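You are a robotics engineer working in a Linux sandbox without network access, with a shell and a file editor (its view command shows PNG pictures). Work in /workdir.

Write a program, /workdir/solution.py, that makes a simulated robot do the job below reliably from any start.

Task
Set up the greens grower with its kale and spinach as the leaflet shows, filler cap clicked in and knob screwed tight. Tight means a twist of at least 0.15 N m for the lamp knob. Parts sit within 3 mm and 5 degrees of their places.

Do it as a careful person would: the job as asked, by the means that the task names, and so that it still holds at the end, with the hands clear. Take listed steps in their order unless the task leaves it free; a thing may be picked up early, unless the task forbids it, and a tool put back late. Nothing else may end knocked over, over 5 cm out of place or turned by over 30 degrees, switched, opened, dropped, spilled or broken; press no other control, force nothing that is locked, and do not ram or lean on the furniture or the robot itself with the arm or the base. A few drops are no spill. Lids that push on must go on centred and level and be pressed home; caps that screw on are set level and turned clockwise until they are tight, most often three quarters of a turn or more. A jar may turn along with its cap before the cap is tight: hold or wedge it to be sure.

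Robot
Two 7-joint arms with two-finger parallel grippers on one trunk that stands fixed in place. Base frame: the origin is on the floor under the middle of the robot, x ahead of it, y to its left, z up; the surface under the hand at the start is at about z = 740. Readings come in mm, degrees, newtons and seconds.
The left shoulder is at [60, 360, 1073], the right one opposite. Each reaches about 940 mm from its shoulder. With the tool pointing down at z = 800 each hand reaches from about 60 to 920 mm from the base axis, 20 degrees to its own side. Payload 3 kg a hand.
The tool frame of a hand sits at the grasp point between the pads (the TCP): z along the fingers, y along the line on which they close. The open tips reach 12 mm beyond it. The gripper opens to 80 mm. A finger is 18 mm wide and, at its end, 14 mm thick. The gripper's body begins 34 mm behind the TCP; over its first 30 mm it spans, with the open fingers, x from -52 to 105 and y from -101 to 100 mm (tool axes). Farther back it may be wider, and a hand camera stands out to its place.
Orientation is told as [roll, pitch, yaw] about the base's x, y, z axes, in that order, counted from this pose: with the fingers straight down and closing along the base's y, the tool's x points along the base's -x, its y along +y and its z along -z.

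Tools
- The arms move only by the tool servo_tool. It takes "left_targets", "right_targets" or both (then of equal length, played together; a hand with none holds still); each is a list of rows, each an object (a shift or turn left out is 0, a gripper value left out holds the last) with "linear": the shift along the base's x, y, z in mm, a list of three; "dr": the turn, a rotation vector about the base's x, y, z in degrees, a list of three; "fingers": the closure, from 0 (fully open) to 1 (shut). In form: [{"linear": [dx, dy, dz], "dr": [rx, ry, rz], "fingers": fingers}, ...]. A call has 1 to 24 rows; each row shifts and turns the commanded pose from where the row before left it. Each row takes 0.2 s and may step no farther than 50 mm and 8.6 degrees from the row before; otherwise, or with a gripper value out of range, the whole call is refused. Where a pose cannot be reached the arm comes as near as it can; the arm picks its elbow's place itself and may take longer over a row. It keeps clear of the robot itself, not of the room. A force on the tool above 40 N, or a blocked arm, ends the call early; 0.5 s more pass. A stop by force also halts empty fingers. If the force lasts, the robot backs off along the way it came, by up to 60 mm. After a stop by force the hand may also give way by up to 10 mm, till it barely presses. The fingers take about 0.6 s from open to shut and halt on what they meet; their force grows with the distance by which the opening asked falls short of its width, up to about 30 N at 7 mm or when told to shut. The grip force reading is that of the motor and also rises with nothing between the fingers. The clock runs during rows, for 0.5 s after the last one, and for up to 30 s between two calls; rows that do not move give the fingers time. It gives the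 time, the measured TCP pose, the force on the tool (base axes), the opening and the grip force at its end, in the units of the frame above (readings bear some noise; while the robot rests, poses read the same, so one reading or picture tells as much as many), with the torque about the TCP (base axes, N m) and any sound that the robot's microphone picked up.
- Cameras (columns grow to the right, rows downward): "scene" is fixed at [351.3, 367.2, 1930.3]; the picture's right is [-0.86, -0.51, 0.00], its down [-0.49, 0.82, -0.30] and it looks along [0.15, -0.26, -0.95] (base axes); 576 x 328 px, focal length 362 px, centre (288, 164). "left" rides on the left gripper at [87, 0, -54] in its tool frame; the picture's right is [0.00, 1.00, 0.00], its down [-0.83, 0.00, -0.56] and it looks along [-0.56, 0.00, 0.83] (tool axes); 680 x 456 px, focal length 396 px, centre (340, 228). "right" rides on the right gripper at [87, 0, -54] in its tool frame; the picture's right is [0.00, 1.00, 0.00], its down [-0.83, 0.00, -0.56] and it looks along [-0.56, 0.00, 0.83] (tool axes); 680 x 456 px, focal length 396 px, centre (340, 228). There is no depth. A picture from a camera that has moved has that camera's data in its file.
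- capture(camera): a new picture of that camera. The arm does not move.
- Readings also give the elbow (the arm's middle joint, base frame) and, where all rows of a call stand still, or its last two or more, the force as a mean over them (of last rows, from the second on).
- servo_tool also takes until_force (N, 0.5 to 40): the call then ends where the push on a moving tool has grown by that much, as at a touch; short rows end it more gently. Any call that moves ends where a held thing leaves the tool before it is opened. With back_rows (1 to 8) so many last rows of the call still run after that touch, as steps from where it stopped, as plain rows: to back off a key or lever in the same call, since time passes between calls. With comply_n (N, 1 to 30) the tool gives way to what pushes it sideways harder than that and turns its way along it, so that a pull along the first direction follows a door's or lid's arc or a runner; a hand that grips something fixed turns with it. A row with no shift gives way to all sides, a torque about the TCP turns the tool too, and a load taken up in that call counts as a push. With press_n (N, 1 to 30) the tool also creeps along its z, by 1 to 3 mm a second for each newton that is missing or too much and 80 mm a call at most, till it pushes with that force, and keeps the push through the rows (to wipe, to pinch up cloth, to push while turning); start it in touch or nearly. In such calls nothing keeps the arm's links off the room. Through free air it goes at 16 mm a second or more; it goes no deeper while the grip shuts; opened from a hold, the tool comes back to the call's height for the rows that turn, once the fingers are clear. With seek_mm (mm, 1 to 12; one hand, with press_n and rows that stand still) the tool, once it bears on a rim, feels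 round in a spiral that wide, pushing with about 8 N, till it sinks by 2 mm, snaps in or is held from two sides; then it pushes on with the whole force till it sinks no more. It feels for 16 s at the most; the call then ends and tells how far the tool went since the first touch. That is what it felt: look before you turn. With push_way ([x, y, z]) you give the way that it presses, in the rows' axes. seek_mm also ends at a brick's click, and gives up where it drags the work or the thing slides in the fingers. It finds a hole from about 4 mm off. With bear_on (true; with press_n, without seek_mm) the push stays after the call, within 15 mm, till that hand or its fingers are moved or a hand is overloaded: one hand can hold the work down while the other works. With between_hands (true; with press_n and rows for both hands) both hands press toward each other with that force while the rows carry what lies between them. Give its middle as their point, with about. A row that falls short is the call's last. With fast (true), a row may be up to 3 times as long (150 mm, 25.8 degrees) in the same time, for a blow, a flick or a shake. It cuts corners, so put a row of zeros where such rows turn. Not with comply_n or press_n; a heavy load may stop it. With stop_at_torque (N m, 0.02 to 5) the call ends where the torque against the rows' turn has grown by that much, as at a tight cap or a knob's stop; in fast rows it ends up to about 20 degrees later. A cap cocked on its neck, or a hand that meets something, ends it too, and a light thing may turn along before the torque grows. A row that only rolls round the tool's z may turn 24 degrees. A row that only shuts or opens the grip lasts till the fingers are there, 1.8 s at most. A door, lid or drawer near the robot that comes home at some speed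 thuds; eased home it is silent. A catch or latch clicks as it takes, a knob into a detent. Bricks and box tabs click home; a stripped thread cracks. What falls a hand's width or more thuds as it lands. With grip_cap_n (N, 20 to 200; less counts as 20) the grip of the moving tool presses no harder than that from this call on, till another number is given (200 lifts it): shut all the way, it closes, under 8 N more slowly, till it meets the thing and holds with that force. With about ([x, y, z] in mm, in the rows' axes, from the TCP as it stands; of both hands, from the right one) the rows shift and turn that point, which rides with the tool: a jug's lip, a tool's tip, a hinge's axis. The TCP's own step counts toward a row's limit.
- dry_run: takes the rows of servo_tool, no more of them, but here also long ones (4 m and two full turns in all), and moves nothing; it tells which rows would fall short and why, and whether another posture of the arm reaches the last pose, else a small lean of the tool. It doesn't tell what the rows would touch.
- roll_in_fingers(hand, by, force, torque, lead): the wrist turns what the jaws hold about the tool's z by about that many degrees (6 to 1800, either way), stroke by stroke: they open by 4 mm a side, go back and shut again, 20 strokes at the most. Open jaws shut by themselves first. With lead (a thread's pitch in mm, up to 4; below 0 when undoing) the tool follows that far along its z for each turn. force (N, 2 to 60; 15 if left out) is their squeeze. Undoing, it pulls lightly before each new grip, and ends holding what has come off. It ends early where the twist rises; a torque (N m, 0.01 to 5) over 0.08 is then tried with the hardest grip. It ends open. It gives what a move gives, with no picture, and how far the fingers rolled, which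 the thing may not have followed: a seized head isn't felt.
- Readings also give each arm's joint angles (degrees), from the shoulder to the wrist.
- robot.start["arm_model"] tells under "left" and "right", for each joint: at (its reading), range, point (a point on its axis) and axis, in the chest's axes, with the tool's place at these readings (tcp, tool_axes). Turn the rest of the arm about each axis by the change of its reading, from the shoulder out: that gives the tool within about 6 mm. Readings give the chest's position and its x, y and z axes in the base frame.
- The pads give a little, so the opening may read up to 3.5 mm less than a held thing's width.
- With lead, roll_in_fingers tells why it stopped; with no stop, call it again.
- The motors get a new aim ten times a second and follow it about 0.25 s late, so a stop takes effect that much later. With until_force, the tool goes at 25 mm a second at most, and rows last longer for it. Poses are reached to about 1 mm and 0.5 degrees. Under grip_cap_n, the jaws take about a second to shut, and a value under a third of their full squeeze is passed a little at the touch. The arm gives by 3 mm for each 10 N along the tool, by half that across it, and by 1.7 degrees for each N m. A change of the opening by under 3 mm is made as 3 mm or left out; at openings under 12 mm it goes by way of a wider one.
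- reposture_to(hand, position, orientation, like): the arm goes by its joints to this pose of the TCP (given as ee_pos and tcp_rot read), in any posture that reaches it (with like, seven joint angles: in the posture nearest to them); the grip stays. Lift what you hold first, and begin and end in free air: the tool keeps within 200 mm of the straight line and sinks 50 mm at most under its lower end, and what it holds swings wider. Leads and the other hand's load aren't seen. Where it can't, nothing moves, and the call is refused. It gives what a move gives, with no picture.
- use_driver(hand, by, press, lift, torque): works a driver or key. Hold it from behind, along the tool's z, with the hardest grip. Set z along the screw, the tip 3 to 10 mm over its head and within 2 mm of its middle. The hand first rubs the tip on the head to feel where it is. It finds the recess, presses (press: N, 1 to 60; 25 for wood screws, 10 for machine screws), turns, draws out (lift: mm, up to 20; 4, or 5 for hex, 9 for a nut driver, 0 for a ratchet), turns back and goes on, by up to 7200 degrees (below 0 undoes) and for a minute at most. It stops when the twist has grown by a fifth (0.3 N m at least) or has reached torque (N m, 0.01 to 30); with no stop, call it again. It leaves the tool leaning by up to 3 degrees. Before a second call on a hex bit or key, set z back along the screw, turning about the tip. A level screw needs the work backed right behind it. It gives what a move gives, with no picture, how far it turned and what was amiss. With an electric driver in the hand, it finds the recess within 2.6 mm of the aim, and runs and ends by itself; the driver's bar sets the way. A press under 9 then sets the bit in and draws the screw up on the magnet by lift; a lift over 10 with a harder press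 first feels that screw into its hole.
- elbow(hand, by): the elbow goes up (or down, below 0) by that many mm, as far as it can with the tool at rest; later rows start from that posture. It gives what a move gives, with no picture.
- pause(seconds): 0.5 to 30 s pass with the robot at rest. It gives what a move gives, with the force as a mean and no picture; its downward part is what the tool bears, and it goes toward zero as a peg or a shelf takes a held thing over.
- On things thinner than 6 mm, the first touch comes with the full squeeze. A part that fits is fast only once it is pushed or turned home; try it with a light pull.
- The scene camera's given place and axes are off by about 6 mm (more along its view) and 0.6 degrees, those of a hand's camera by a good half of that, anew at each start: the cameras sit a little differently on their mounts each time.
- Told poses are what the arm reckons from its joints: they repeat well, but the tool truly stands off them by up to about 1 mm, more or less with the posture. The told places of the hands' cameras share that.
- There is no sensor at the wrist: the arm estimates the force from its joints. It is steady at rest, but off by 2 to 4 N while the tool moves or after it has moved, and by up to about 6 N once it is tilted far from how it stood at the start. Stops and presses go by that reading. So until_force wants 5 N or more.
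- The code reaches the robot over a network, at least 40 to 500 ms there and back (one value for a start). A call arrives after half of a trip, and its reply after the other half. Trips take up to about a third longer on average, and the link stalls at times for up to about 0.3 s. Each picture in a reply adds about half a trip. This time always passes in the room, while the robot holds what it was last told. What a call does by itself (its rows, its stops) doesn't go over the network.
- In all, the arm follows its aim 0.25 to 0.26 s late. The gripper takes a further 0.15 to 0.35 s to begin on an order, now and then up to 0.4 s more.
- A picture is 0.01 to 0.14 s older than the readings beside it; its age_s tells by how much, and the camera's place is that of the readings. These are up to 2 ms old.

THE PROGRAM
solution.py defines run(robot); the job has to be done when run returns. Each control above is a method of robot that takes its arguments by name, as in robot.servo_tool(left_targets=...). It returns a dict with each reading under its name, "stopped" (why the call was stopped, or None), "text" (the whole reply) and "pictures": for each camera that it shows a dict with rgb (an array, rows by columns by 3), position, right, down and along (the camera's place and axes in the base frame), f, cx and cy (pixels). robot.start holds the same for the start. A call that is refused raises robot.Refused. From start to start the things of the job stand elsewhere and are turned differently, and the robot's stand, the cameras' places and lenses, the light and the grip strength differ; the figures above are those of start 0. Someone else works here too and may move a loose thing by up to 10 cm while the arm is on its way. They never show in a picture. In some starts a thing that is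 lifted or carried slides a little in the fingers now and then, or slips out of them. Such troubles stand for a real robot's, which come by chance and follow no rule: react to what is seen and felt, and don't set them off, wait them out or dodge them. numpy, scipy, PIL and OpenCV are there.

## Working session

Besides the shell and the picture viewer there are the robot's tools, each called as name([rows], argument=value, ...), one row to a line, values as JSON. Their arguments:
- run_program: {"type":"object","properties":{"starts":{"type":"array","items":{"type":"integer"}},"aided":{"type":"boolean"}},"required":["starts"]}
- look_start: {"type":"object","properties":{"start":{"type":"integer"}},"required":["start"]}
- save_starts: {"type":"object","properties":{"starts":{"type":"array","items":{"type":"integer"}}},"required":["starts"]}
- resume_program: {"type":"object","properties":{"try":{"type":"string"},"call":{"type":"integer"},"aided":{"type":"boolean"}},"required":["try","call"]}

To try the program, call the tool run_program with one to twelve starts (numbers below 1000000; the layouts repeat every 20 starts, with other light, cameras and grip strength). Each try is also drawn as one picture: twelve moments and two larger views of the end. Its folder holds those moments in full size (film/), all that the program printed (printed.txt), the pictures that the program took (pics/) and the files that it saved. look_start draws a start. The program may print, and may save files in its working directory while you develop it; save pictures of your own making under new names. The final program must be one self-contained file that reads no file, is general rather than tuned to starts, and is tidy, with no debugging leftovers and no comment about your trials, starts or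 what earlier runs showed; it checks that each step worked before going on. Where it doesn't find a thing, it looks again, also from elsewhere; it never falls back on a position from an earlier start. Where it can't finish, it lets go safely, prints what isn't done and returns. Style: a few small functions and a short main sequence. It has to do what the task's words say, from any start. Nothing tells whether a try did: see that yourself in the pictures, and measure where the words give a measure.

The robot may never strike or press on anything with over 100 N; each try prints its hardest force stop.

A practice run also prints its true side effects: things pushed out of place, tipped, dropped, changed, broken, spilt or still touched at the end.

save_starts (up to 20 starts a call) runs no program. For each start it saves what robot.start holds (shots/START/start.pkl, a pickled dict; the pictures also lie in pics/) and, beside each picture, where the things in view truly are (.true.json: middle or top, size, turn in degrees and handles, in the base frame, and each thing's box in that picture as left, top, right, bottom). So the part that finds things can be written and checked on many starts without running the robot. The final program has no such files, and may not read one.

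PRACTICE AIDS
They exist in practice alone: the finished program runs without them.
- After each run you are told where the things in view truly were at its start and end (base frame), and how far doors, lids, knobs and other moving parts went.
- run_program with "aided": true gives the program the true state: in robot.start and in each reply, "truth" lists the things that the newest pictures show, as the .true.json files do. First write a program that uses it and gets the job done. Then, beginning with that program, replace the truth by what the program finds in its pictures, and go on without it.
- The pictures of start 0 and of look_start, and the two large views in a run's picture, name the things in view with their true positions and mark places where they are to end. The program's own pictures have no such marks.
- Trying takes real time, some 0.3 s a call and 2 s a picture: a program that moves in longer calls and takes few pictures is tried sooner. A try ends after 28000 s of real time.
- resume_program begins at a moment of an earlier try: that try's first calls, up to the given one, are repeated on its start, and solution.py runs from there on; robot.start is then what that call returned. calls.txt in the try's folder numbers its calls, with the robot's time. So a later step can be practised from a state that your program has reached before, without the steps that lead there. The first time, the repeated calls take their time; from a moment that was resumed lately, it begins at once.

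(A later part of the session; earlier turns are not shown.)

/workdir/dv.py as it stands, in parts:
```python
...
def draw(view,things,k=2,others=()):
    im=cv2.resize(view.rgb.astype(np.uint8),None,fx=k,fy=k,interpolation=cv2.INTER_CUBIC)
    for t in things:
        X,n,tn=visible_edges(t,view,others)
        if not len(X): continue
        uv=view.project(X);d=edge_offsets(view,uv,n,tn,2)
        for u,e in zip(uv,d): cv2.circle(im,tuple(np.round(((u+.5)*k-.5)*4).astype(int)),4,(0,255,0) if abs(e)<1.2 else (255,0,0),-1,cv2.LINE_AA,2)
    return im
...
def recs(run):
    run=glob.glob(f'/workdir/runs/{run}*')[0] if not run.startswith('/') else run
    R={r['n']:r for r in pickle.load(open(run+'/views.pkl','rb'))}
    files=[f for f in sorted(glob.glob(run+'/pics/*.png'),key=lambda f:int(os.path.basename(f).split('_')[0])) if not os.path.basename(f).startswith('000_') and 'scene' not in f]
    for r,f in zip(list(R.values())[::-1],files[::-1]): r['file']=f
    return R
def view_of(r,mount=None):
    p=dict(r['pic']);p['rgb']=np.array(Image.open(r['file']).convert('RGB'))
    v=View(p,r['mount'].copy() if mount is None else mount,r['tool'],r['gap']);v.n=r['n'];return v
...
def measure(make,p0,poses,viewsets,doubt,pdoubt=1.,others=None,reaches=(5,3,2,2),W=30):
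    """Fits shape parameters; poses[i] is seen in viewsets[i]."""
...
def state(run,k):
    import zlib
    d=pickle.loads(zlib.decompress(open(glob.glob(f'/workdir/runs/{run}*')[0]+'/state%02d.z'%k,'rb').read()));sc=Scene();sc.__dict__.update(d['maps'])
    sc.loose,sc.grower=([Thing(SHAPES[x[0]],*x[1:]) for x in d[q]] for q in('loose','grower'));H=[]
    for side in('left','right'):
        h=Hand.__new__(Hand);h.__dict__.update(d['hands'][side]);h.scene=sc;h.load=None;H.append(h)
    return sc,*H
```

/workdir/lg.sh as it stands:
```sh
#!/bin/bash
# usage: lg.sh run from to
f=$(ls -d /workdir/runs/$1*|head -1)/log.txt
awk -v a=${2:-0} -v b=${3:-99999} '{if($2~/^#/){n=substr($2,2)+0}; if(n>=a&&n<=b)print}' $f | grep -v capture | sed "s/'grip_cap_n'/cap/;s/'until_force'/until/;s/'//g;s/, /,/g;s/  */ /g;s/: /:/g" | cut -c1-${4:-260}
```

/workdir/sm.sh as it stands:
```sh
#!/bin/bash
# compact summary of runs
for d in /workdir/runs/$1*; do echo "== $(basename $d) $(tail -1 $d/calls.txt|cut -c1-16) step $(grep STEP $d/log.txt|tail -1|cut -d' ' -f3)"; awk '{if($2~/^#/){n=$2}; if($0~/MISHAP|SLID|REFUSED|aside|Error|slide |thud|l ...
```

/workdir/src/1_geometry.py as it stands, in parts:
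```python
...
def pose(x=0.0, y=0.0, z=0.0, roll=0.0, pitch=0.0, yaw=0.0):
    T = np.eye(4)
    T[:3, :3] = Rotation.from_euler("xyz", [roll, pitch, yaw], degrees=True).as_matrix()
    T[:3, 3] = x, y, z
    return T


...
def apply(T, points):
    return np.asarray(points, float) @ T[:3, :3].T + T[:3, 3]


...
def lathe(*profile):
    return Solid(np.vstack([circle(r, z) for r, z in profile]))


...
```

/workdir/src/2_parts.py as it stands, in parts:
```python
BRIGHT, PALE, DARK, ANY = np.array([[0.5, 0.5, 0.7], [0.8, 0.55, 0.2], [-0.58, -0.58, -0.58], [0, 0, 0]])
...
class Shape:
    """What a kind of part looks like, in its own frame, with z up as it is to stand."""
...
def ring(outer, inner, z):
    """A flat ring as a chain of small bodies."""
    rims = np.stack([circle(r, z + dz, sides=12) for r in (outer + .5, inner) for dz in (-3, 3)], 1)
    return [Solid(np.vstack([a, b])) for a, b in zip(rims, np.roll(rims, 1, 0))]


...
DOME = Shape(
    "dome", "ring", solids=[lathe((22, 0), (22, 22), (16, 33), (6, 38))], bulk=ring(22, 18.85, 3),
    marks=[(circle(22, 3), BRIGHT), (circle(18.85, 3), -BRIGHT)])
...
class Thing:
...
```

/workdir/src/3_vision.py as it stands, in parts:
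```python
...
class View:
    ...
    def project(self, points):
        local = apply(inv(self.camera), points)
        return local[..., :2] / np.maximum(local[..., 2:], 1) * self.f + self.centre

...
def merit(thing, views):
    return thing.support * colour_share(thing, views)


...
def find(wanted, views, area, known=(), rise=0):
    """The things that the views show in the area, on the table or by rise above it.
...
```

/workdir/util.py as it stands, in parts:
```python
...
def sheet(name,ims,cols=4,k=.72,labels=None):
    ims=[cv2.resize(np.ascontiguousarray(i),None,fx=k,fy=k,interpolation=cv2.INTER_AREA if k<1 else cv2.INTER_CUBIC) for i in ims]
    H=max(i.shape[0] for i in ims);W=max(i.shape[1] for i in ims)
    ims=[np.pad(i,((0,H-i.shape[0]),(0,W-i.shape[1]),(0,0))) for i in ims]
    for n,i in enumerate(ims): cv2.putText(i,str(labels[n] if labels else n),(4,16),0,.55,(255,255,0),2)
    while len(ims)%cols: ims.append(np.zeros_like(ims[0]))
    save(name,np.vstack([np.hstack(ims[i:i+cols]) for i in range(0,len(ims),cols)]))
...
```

View /workdir/v/a.png

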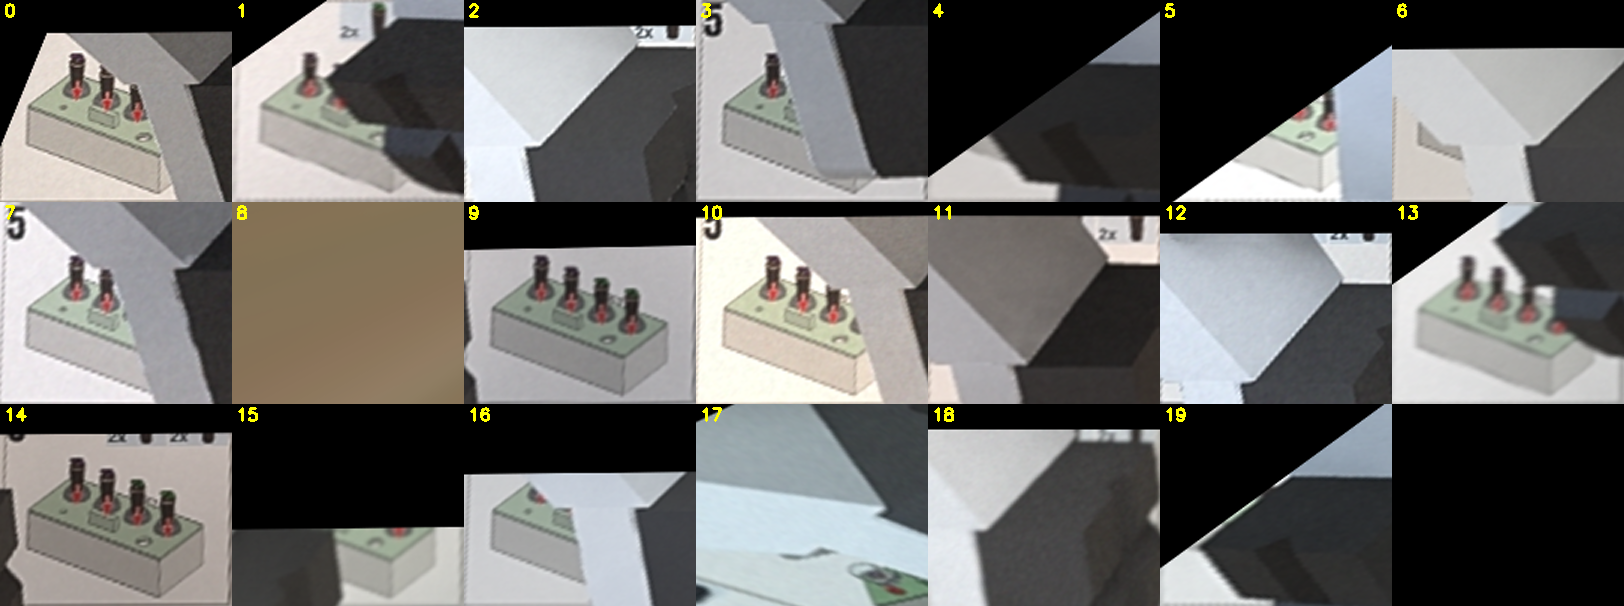

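```bash
cd /workdir && for d in runs/01[0-3]*; do echo "== $d"; grep -n -B3 "left the tool" $d/log.txt | grep -v "capture\|  fit" | sed "s/'grip_cap_n'/cap/;s/'until_force'/until/;s/'//g;s/, /,/g;s/  */ /g;s/: /:/g" | cut -c1-230; done; ./sm.sh 01 130 10
```

```text
== runs/010_start0
== runs/011_start41
== runs/011_start43
== runs/011_start44
== runs/012_start41
== runs/012_start43
73:154 #62 servo r {n:3,d:[0.6,-0.5,-113.3]} [610.0,94.9,819.1] [-0.1,0.2,81.9] F [0.4,-0.1,1.7] g 0.0 0.1 STOP row 3 (right hand):the held thing left the tool heard:thud
74:154 MISHAP stopped in row 3 (right hand):the held thing left the tool; the commanded pose is now the measured one
== runs/012_start44
== runs/013_start44
== runs/013_start49
407-360 #256 servo r {cap:20,n:2,d:[0,0,0],f:1.0} [640.6,-204.9,764.6] [-0.1,-0.1,30.5] F [-0.3,1.2,-0.1] g 42.9 18.4 
408-361 #257 servo r {n:3,d:[0.0,0.0,30.0]} [640.7,-204.8,793.6] [-0.1,-0.1,30.5] F [-1.3,0.6,-2.2] g 42.9 18.4 
409-362 #258 servo r {n:4,d:[0.0,0.0,151.8]} [640.4,-205.1,945.8] [-0.1,0.0,30.5] F [-1.3,0.4,-0.9] g 42.9 18.1 
410:364 #259 repos r {} [590.4,13.9,946.2] [-0.3,-0.1,-4.3] F [-0.4,4.5,-0.9] g 29.7 0.0 STOP stopped (right hand):the held thing left the tool heard:thud / stopped (right hand):the held thing left the tool; the commanded pose is 
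--
576-491 #353 servo l {until:8,n:6,d:[0.0,0.0,-30.0]} [469.4,304.6,766.1] [-0.6,27.3,-88.7] F [-1.4,-1.0,1.5] g 26.4 0.0 
577-493 #354 servo l {cap:200,n:2,d:[0,0,0],f:1.0} [469.5,304.4,765.5] [-0.6,27.3,-88.7] F [-0.9,-1.0,0.3] g 15.8 27.8 
578-494 #355 servo l {n:3,d:[0.0,0.0,30.0]} [468.9,304.5,795.1] [-0.7,27.6,-88.9] F [-0.9,0.5,-2.3] g 15.8 27.8 
579:495 #356 servo l {n:4,d:[0.0,0.0,147.2]} [469.0,304.7,936.9] [-0.7,27.5,-88.9] F [-1.4,0.0,-0.6] g 0.0 19.0 STOP row 4 (left hand):the held thing left the tool heard:thud
== runs/013_start50
84-122 #64 servo l {until:8,n:6,d:[0.0,0.0,-30.0]} [693.5,381.1,774.1] [0.1,-0.1,85.3] F [-1.0,-0.5,-1.2] g 21.6 0.0 
85-124 #65 servo l {cap:200,n:2,d:[0,0,0],f:1.0} [693.3,381.2,774.0] [0.0,-0.1,85.3] F [-1.4,-0.5,-1.1] g 12.0 41.1 
86-125 #66 servo l {n:3,d:[0.0,0.0,30.0]} [693.8,380.9,804.0] [0.2,-0.1,85.3] F [-2.1,0.1,-2.4] g 12.0 40.7 
87:126 #67 servo l {n:3,d:[0.0,0.0,116.1]} [693.0,381.4,920.6] [-0.2,-0.1,85.3] F [-0.3,0.7,-0.3] g 0.0 32.0 STOP row 3 (left hand):the held thing left the tool 
== runs/013_start61
== 010_start0 257 330.9 s capt step 
== 011_start41 165 350.4 s capt step 
#65 MISHAP the deck is not where it was
#85 MISHAP the deck is not where it was
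#105 MISHAP the deck is not where it was
#125 MISHAP the deck is not where it was
#145 MISHAP the deck is not where it was
#165 MISHAP the deck is not where it was
== 011_start43 37 91.5 s captur step 
#17 slide [-197. -50. 0.] [ -0. 0. -10.] [128. 0. 58.]
== 011_start44 164 308.7 s capt step 
#64 MISHAP the deck is not where it was
#84 MISHAP the deck is not where it was
#104 MISHAP the deck is not where it was
#124 MISHAP the deck is not where it was
#144 MISHAP the deck is not where it was
#164 MISHAP the deck is not where it was
== 012_start41 620 1159.8 s cap step 
#333 MISHAP the grower is not where it was
#366 MISHAP the grower is not where it was
#434 MISHAP the filler cap is not where it was
#461 MISHAP the grower is not where it was
#506 #506 servo r  row 3 (right hand): the force on the tool passed its limit at 45 N (the readings are from after the stop) stops
#506 MISHAP  3 (right hand): the force on the tool passed its limit at 45 N (the readings are from after the stop)
#567 MISHAP the filler cap does not go in
#600 MISHAP the filler cap is not where it was
#620 MISHAP the filler cap is not where it was
== 012_start43 170 386.4 s capt step 
#17 slide [198. 48. -0.] [ -0. 0. -10.] [128. 0. 58.]
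#62 #62 servo r  row 3 (right hand): the held thing left the tool heard: thud
#62 MISHAP  3 (right hand): the held thing left the tool
#65 MISHAP the pump slipped out
#92 MISHAP no pump is in sight
#118 MISHAP no pump is in sight
#144 MISHAP no pump is in sight
#170 MISHAP no pump is in sight
== 012_start44 528 737.0 s serv step 
#392 MISHAP the fingers missed the post
#420 MISHAP the fingers missed the post
#448 MISHAP the fingers missed the post
#476 MISHAP the fingers missed the post
#502 MISHAP  6 (left hand): the force on the tool changed by as much as was asked
#528 MISHAP  6 (left hand): the force on the tool changed by as much as was asked
== 013_start44 631 1155.9 s rep step 18
#371 MISHAP the post is not seen in its place
#398 MISHAP there is no way to take the post
#417 MISHAP there is no way to take the post
#436 MISHAP there is no way to take the post
#454 MISHAP the grower is not where it was
#490 MISHAP the grower is not where it was
#526 MISHAP the grower is not where it was
#562 MISHAP the grower is not where it was
#616 SLID knob [-3.65095841 -0.10399949 3.62221856] [ 1.39541366e-02 -5.83701403e+00 9.85926756e-04]
== 013_start49 472 688.7 s repo step 16
#259 #259 repos r  stopped (right hand): the held thing left the tool heard: thud / stopped (right hand): the held thing left the 
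#259 MISHAP the dome slipped out
#296 SLID dome [ 0.49035028 -0.60876021 13.29199822] [0.07756613 0.7497614 0.00373191]
#356 #356 servo l  row 4 (left hand): the held thing left the tool heard: thud
#356 MISHAP the post slipped out
#377 MISHAP there is no way to take the post
#396 MISHAP there is no way to take the post
#415 MISHAP there is no way to take the post
#434 MISHAP there is no way to take the post
#453 MISHAP there is no way to take the post
== 013_start50 611 931.1 s repo step 16
#67 MISHAP the deck slipped out
#364 SLID filler cap [-0.37026511 -0.66420029 1.75610633] [ 0.00118013 -0.69063596 0.01241506]
#391 #391 REFUSED reposture_to it found no way there; nothing moved
#391 MISHAP the robot refused: it found no way there; nothing moved
#429 #429 REFUSED reposture_to it found no way there; nothing moved
#429 MISHAP the robot refused: it found no way there; nothing moved
#463 MISHAP the post slipped out
#495 #495 REFUSED reposture_to it found no way there; nothing moved
#495 MISHAP the robot refused: it found no way there; nothing moved
#533 #533 REFUSED reposture_to it found no way there; nothing moved
== 013_start61 428 697.8 s repo step 9
#223 #223 REFUSED reposture_to it found no way there; nothing moved
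#223 MISHAP the robot refused: it found no way there; nothing moved
#257 #257 REFUSED reposture_to it found no way there; nothing moved
#257 MISHAP the robot refused: it found no way there; nothing moved
#291 #291 REFUSED reposture_to it found no way there; nothing moved
#291 MISHAP the robot refused: it found no way there; nothing moved
#325 #325 REFUSED reposture_to it found no way there; nothing moved
#325 MISHAP the robot refused: it found no way there; nothing moved
#359 #359 REFUSED reposture_to it found no way there; nothing moved
#359 MISHAP the robot refused: it found no way there; nothing moved
```

```bash
cd /workdir && ./lg.sh 013_start44 600 640 420; grep -h "^[0-9]* depth" runs/013*/log.txt | awk '{$1="";print}' | sort | awk '{printf "%s; ", $0}' | sed 's/ depth//g' | cut -c1-3000
```

```text
940 #600 servo l {until:6,n:11,d:[0.0,0.0,-43.0]} [540.1,134.7,955.1] [1.3,-1.0,8.2] F [0.6,-1.2,0.6] g 30.0 27.7 STOP row 11 (left hand):force 
940 depth lamp [ 0.4 -0.09 -0.5 ]
940 depth lamp [ 0.4 -0.09 -0.5 ]
941 #601 servo l {n:1,d:[0,0,0],f:0.5} [540.1,134.7,955.1] [1.3,-1.0,8.2] F [0.5,-1.3,0.4] g 40.0 0.2 
942 #602 servo l {n:3,d:[0.0,0.0,50.0]} [539.8,135.3,1005.1] [1.3,-1.0,8.2] F [0.5,-1.7,0.2] g 40.0 0.0 
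942 fit lamp [603] d [ 1.35 -1.23 -1.41] [3. 0.3 2.6] sup 0.67
942 seated lamp 2.31 3.1 0.67 1.0
942 STEP 18 knob after call 603
943 #604 servo l {n:2,d:[0.0,0.0,49.5]} [539.6,135.4,1054.6] [1.3,-1.0,8.1] F [0.7,-1.3,-0.4] g 40.0 0.0 
946 #605 repos l {} [379.6,540.1,1059.9] [0.1,-0.2,-0.2] F [0.6,-2.1,0.5] g 40.0 0.0 
946 plan knob [1]
950 #606 repos r {} [751.9,-294.9,1054.5] [-0.2,0.1,10.1] F [0.6,-0.8,-0.4] g 44.0 0.1 
950 #607 servo r {n:1,d:[0,0,0],f:0.51} [751.2,-295.2,1055.3] [-0.2,0.1,10.1] F [0.5,-0.4,-0.3] g 38.9 0.0 
952 #608 servo r {n:6,d:[0.0,0.0,-229.6]} [751.2,-294.9,825.0] [-0.2,0.1,10.1] F [-1.4,-0.1,-0.7] g 38.9 0.2 
952 fit knob [609] d [-0.28 0.23 -0.24] [-0. -0. -0.] sup 0.51
954 #610 servo r {n:1,d:[-0.3,0.2,-30.2]} [750.7,-295.0,794.9] [-0.2,0.1,10.1] F [0.0,-0.6,-0.4] g 38.9 0.1 
956 #611 servo r {until:8,n:6,d:[0.0,0.0,-30.0]} [751.0,-294.8,764.6] [-0.2,0.1,10.1] F [0.8,0.4,-1.5] g 38.9 0.1 
957 #612 servo r {cap:200,n:2,d:[0,0,0],f:1.0} [751.0,-294.9,764.5] [-0.2,0.1,10.1] F [0.9,0.4,-1.3] g 29.2 27.6 
958 #613 servo r {n:3,d:[0.0,0.0,30.0]} [751.2,-294.9,794.3] [-0.2,0.2,10.1] F [-0.7,0.2,0.1] g 29.2 27.7 
960 #614 servo r {n:7,d:[0.0,0.0,259.8]} [751.0,-294.6,1054.3] [-0.2,0.2,10.1] F [0.7,-1.3,-2.7] g 29.2 27.8 
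962 #615 repos r {} [541.5,135.2,1055.1] [0.1,-0.8,48.3] F [1.2,-0.2,0.4] g 29.2 27.6 
962 fit knob [616] d [ 0.2 -0.43 0.07] [ 0. 0.1 -0. ] sup 0.34
962 fit knob [616] d [-1.26 -0.35 1.44] [0. 1.4 0. ] sup 0.69
962 fit knob [616] d [-1.95 -0.12 3.07] [0. 3.8 0. ] sup 0.62
962 fit knob [616] d [-0.65 -0.38 -0.08] [ 0. -2.1 -0. ] sup 0.51
962 fit knob [616] d [-2.15 -0.21 -1.86] [ 0. -0.1 0. ] sup 0.70
962 fit knob [616] d [-2.74 -0.1 -0.27] [0. 2.2 0. ] sup 0.77
962 fit knob [616] d [-1.89 -0.49 -3.09] [ 0. -3.7 -0. ] sup 0.61
962 fit knob [616] d [0.4 0.1 0.73] [-0. 0. -0.] sup 0.03
962 fit knob [616] d [-3.47 -0.13 -3.71] [0. 0.7 0. ] sup 0.70
962 fit knob [616] d [-0.01 -0.17 0.08] [0. 0.6 0. ] sup 0.03
962 SLID knob [-3.65095841 -0.10399949 3.62221856] [ 1.39541366e-02 -5.83701403e+00 9.85926756e-04]
962 fit deck [616] d [-0.63 -2.21 -0. ] [-0. 0. -0.2] sup 0.98
962 fit post [616] d [0.14 0.08 0. ] [0.1 0.1 0. ] sup 0.27
964 #617 servo r {n:2,d:[-2.2,-4.0,-47.4]} [539.6,130.4,1007.7] [0.1,5.4,48.3] F [0.6,0.4,-0.9] g 29.2 28.0 
964 fit knob [618] d [-0.1 -0.08 0.01] [0. 0. 0.] sup 0.73
964 fit deck [618] d [-0.12 0.13 0.02] [-0. -0. 0.2] sup 1.00
964 fit post [618] d [-0.25 0.19 0. ] [0. 0. 0.] sup 0.34
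966 #619 servo r {n:2,d:[-0.5,0.1,-18.0]} [539.1,130.2,988.9] [0.1,5.4,48.3] F [0.2,1.1,-0.6] g 29.2 28.3 
968 #620 servo r {until:6,n:10,d:[0.0,0.0,-19.0]} [539.0,131.5,979.3] [0.1,5.4,48.3] F [0.5,-0.9,0.6] g 29.2 28.1 STOP row 8 (right hand):force 
968 depth knob [-0.06 0.26 5.04]
968 depth knob [-0.06 0.26 5.04]
1035 #621 roll_ r {by:1200,force:25,torque:0.22,lead:1.0} [542.7,136.8,978.1] [-4.3,-1.4,-62.7] F [0.9,1.0,-0.5] g 44.8 0.1 fingers rolled:1010.0 / strokes:7
1100 #623 roll_ r {by:1200,force:25,torque:0.22,lead:1.0} [545.5,140.5,975.6] [-4.8,-0.6,-52.7] F [0.5,-0.2,0.1] g 44.6 0.1 fingers rolled:890.0 / strokes:6
1148 #625 roll_ r {by:1200,force:25,torque:0.22,lead:1.0} [542.7,139.2,974.4] [4.6,-1.3,151.2] F [1.4,-1.8,-0.8] g 44.3 0.0 STOP the twist at the wrist rose to the torque asked for fingers rolled:389.0 / strokes:5 / stopped:the twist at the wrist rose to the torque asked for
1150 #627 servo r {n:1,d:[0,0,0],f:0.51} [542.7,139.2,974.5] [4.6,-1.3,151.2] F [1.3,-1.9,-0.7] g 39.4 0.6 
1152 #628 servo r {n:3,d:[0.0,0.0,50.0]} [543.2,139.6,1024.6] [4.7,-1.3,151.2] F [0.4,1.8,0.1] g 39.4 0.0 
1152 fit knob [629] d [ 1.6 -1.37 -1.62] [-0.3 1. 0. ] sup 0.82
1152 seated knob 2.66 1.1 0.82 1.0
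1153 #630 servo r {n:1,d:[0.0,0.0,38.8]} [542.8,140.0,1063.5] [4.6,-1.3,151.2] F [-1.1,-1.2,0.1] g 39.4 0.0 
1156 #631 repos r {} [379.6,-539.9,1063.3] [0.1,-0.1,-0.2] F [0.8,0.2,0.1] g 39.4 0.1 
 basket [ 0. 0.81 -0.1 ];  basket [ 0. 0.81 -0.1 ];  basket [ 0.03 0.24 -0.29];  basket [ 0.03 0.24 -0.29];  basket [ 0.08 0.47 -0.59];  basket [ 0.08 0.47 -0.59];  basket [ 0.1 0.57 -0.42];  basket [ 0.1 0.57 -0.42];  basket [ 0.15 0.33 -0.45];  basket [ 0.15 0.33 -0.45];  basket [ 0.2 0.02 -0.42];  basket [ 0.2 0.02 -0.42];  basket [ 0.25 0.75 -0.85];  basket [ 0.25 0.75 -0.85];  basket [ 0.28 0.03 -0.26];  basket [ 0.28 0.03 -0.26];  basket [ 0.29 -0.32 -0.53];  basket [ 0.29 -0.32 -0.53];  basket [ 0.41 0.03 -0.49];  basket [ 0.41 0.03 -0.49];  basket [ 0.42 0.47 -0.56];  basket [ 0.42 0.47 -0.56];  basket [ 0.57 0. -0.5 ];  basket [ 0.57 0. -0.5 ];  basket [ 0.62 0.25 -0.17];  basket [ 0.62 0.25 -0.17];  basket [ 0.62 0.56 -0.63];  basket [ 0.62 0.56 -0.63];  basket [ 0.65 0.71 -0.57];  basket [ 0.65 0.71 -0.57];  basket [ 0.71 1.1 -0.18];  basket [ 0.71 1.1 -0.18];  deck [ 0.04 -0.14 0.07];  deck [ 0.04 -0.14 0.07];  deck [ 0.37 0.27 -0.33];  deck [ 0.37 0.27 -0.33];  deck [-0.17 -0.04 0.18];  deck [-0.17 -0.04 0.18];  deck [0.08 0.5 0.03];  deck [0.08 0.5 0.03];  dome [ 0.02 -0.34 0.03];  dome [ 0.02 -0.34 0.03];  dome [ 0.16 0.57 -0.16];  dome [ 0.16 0.57 -0.16];  dome [ 0.39 0.55 -0.21];  dome [ 0.39 0.55 -0.21];  dome [ 0.46 0.19 -0.15];  dome [ 0.46 0.19 -0.15];  dome [ 0.52 0.24 -0.33];  dome [ 0.52 0.24 -0.33];  dome [ 0.76 -0.18 0.08];  dome [ 0.76 -0.18 0.08];  dome [ 0.8 0.02 -0.29];  dome [ 0.8 0.02 -0.29];  dome [0. 0.28 0.15];  dome [0. 0.28 0.15];  dome [0.1 0.25 0.03];  dome [0.1 0.25 0.03];  dome [0.67 0.47 0.2 ];  dome [0.67 0.47 0.2 ];  dome [0.93 0.21 0.14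];  dome [0.93 0.21 0.14];  filler cap [ 0.35 -0.04 1.6 ];  filler cap [ 0.35 -0.04 1.6 ];  filler cap [ 0.49 -0.39 2.14];  filler cap [ 0.49 -0.39 2.14];  filler cap [0.19 0.15 1.36];  filler cap [0.19 0.15 1.36];  gauge [ 0.4 0.23 -0.43];  gauge [ 0.4 0.23 -0.43];  gauge [ 0.59 -0.05 -0.16];  gauge [ 0.59 -0.05 -0.16];  gauge [-0.16 0.28 -0.13];  gauge [-0.16 0.28 -0.13];  kale plug [ 0.04 0.33 13.51];  kale plug [ 0.04 0.33 13.51];  kale plug [ 0.34 -0.12 14.09];  kale plug [ 0.34 -0.12 14.09];  kale plug [ 0.4 -0.28 14.1 ];  kale plug [ 0.4 -0.28 14.1 ];  kale plug [ 0.46 -0.13 14.44];  kale plug [ 0.46 -0.13 14.44];  kale plug [ 0.49 0.15 14.34];  kale plug [ 0.49 0.15 14.34];  kale plug [-0.25 0.46 14.17];  kale plug [-0.25 0.46 14.17];  kale plug [-0.49 0.05 13.97];  kale plug [-0.49 0.05 13.97];  kale plug [-1.000e-02 3.000e-01 1.415e+01];  kale plug [-1.000e-02 3.000e-01 1.415e+01];  knob [-0.06 0.26 5.04];  knob [-0.06 0.26 5.04];  lamp [ 0.4 -0.09 -0.5 ];  lamp [ 0.4 -0.09 -0.5 ];  post [ 0.27 -0.52 -0.76];  post [ 0.27 -0.52 -0.76];  pump [ 0.4 0.34 -0.21];  pump [ 0.4 0.34 -0.21];  pump [ 0.57 0.19 -0.38];  pump [ 0.57 0.19 -0.38];  pump [ 0.8 -0.34 -0.03];  pump [ 0.8 -0.34 -0.03];  pump [0.55 0.08 0.28];  pump [0.55 0.08 0.28];  spinach plug [ 0.13 -0.14 13.99];  spinach plug [ 0.13 -0.14 13.99];  spinach plug [ 0.14 0.33 13.2 ];  spinach plug [ 0.14 0.33 
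```

```bash
cd /workdir && python3 -c "
from dv import *
R=recs('013_start49');ns=[n for n in R if 259<n<290];print(ns)
sheet('a',[view_of(R[n]).rgb.astype(np.uint8) for n in ns[:6]],3,1,ns)
"
```

```text
[262, 264, 268, 275, 277, 282, 287]
```

View /workdir/v/a.png

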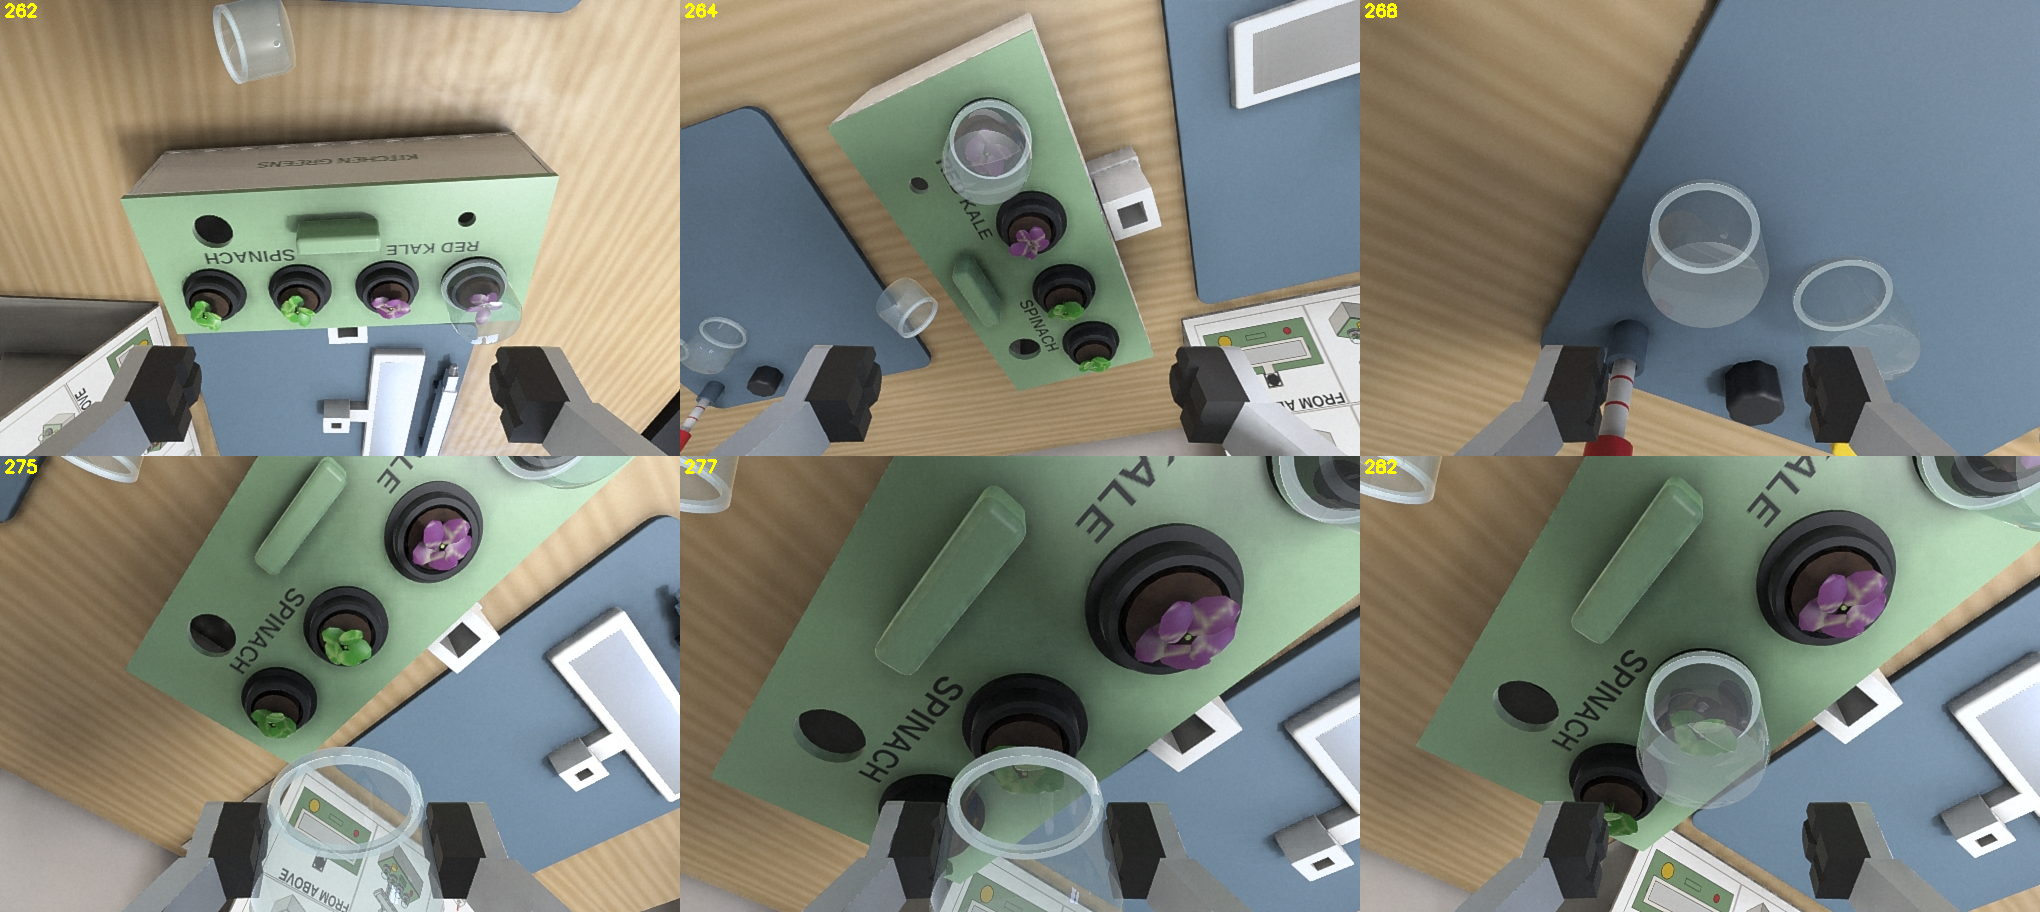

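```bash
cd /workdir && cat > m10.py <<'E'
from dv import *
R=recs('013_start49');sc,L,Rt=state('013_start49',11)
V=[view_of(R[n]) for n in (262,264)]
def make(h1,r2,h2): return Shape("dome2","ring",solids=[lathe((22,0),(22,h1),(r2,h2))],tones=[ANY],bulk=ring(22,18.85,3),marks=DOME.marks)
DOME.leans=(90,)
F=find({DOME:1},V,((450,-200),(750,100)),sc.grower)
for t in F: print(t.pose.round(2),t.support,merit(t,V))
# upright ones
P=[];VS=[]
for run in('013_start49','013_start44','013_start50'):
    for n,r in recs(run).items():
        for f in r['fits']:
            if f['name']=='dome' and f['doubt'][0]==4: P.append(f['after']);VS.append([view_of(r)])
print(len(P))
DOME0=DOME
import dv
def mk(*p):
    s=make(*p);dv.DOME=s;return s
ims=[]
for T,v in list(zip(P,VS))[:6]:
    s=mk(33,17,38);im=draw(v[0],[Thing(s,T)],3);c=v[0].project(apply(T,[0,0,20]))*3;x,y=c.astype(int);ims.append(np.pad(im,((300,300),(300,300),(0,0)))[y:y+600,x:x+600])
sheet('a',ims,3,1)
E
python3 m10.py
```

```text
[[-5.0000e-02  2.7000e-01 -9.6000e-01  6.6918e+02]
 [-2.0000e-02 -9.6000e-01 -2.7000e-01 -6.8780e+01]
 [-1.0000e+00  1.0000e-02  6.0000e-02  7.6326e+02]
 [ 0.0000e+00  0.0000e+00  0.0000e+00  1.0000e+00]] 0.6318681318681318 0.5734892320501935
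12
```

View /workdir/v/a.png

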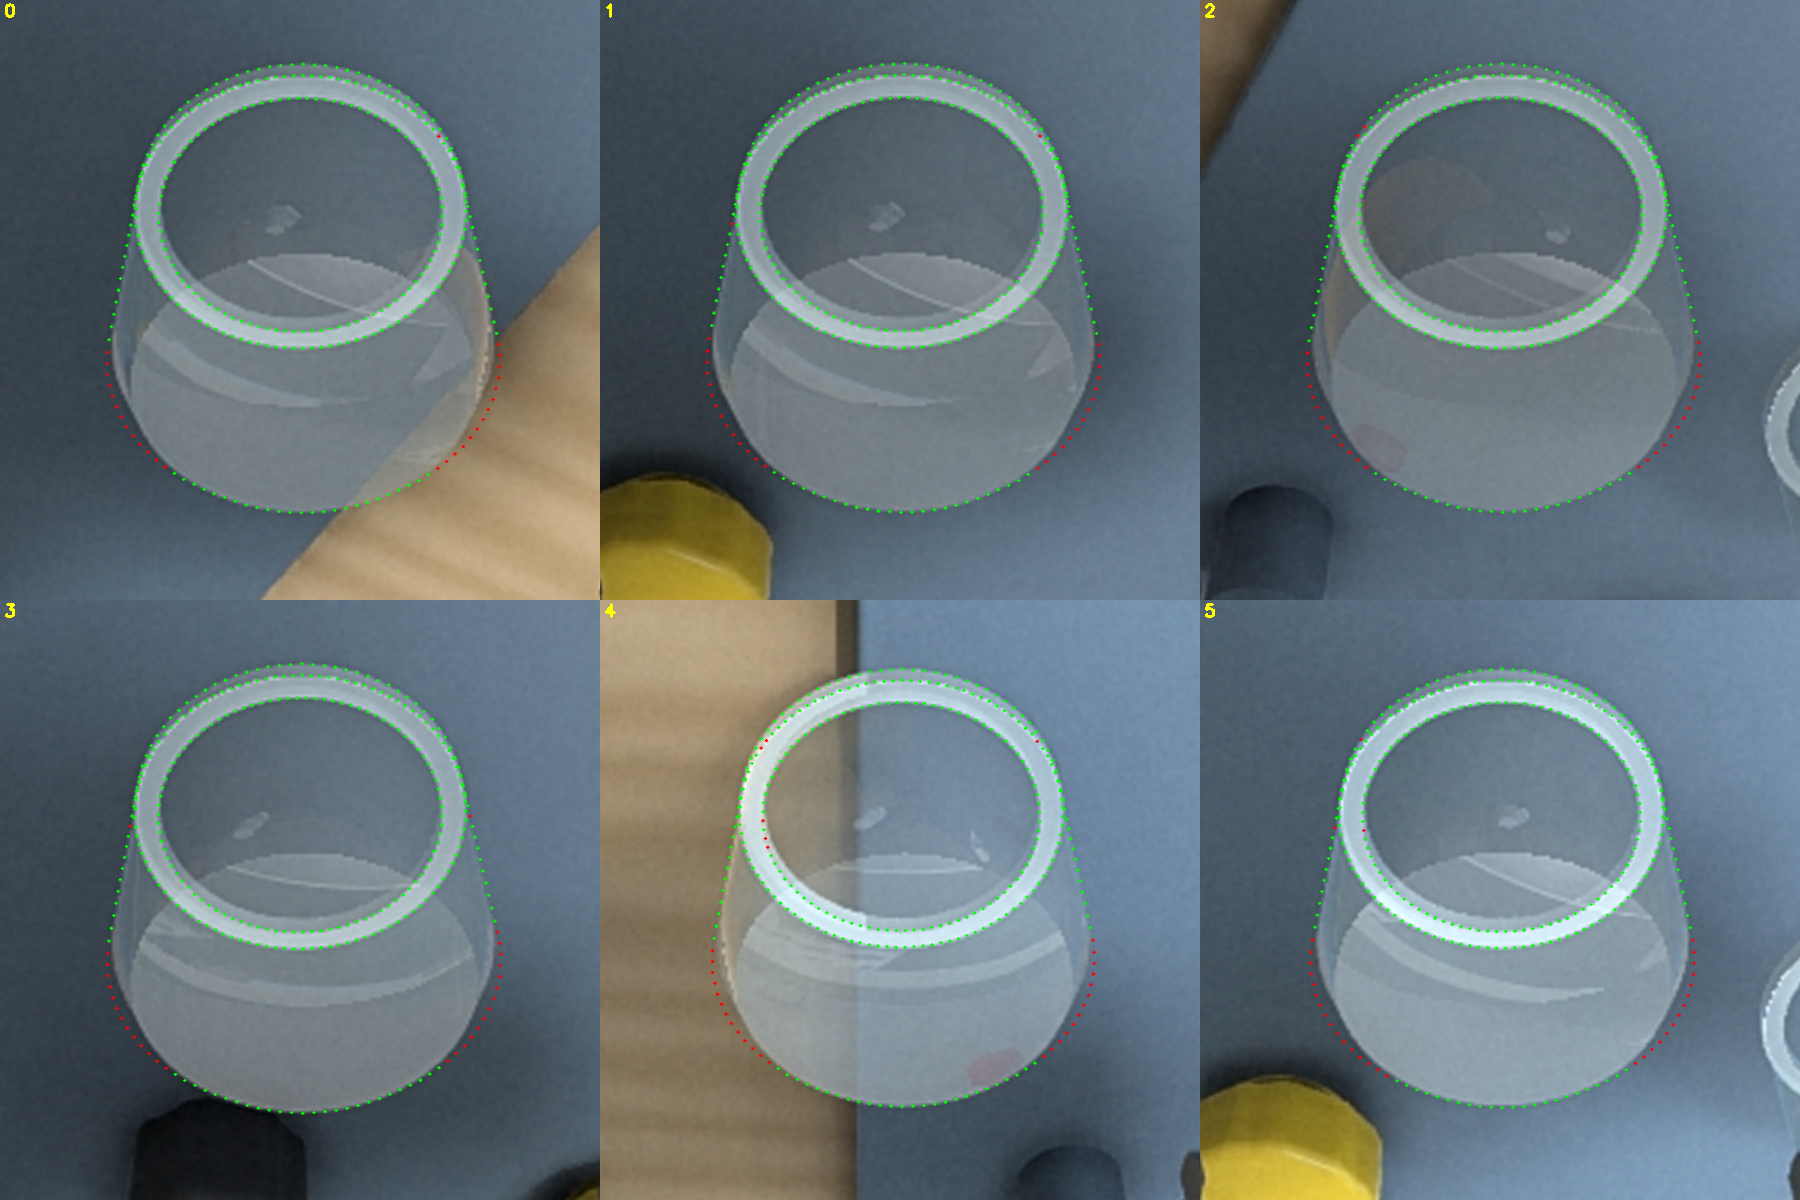

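```bash
cd /workdir && cat > m10.py <<'E'
from dv import *
import dv
P=[];VS=[]
for run in('013_start49','013_start44','013_start50'):
    for n,r in recs(run).items():
        for f in r['fits']:
            if f['name']=='dome' and f['doubt'][0]==4: P.append(f['after']);VS.append([view_of(r)])
def make(r0,h1,r2,h2): return Shape("dome2","ring",solids=[lathe((r0,0),(r0,h1),(r2,h2))],tones=[ANY],bulk=ring(22,18.85,3))
measure(make,(22,30,17,38),P,VS,(.2,.2,.1,.1,.1,.1),2)
ims=[]
R=recs('013_start44')
for n in (609,616,618,622,629): ims.append(view_of(R[n]).rgb.astype(np.uint8)[130:456,140:540])
ims.append(view_of(recs('013_start49')[262]).rgb.astype(np.uint8)[0:326,100:500])
sheet('a',ims,3,1.5)
E
python3 m10.py
```

```text
params [21.87 29.75 19.04 36.12] med res 0.18 1436
```

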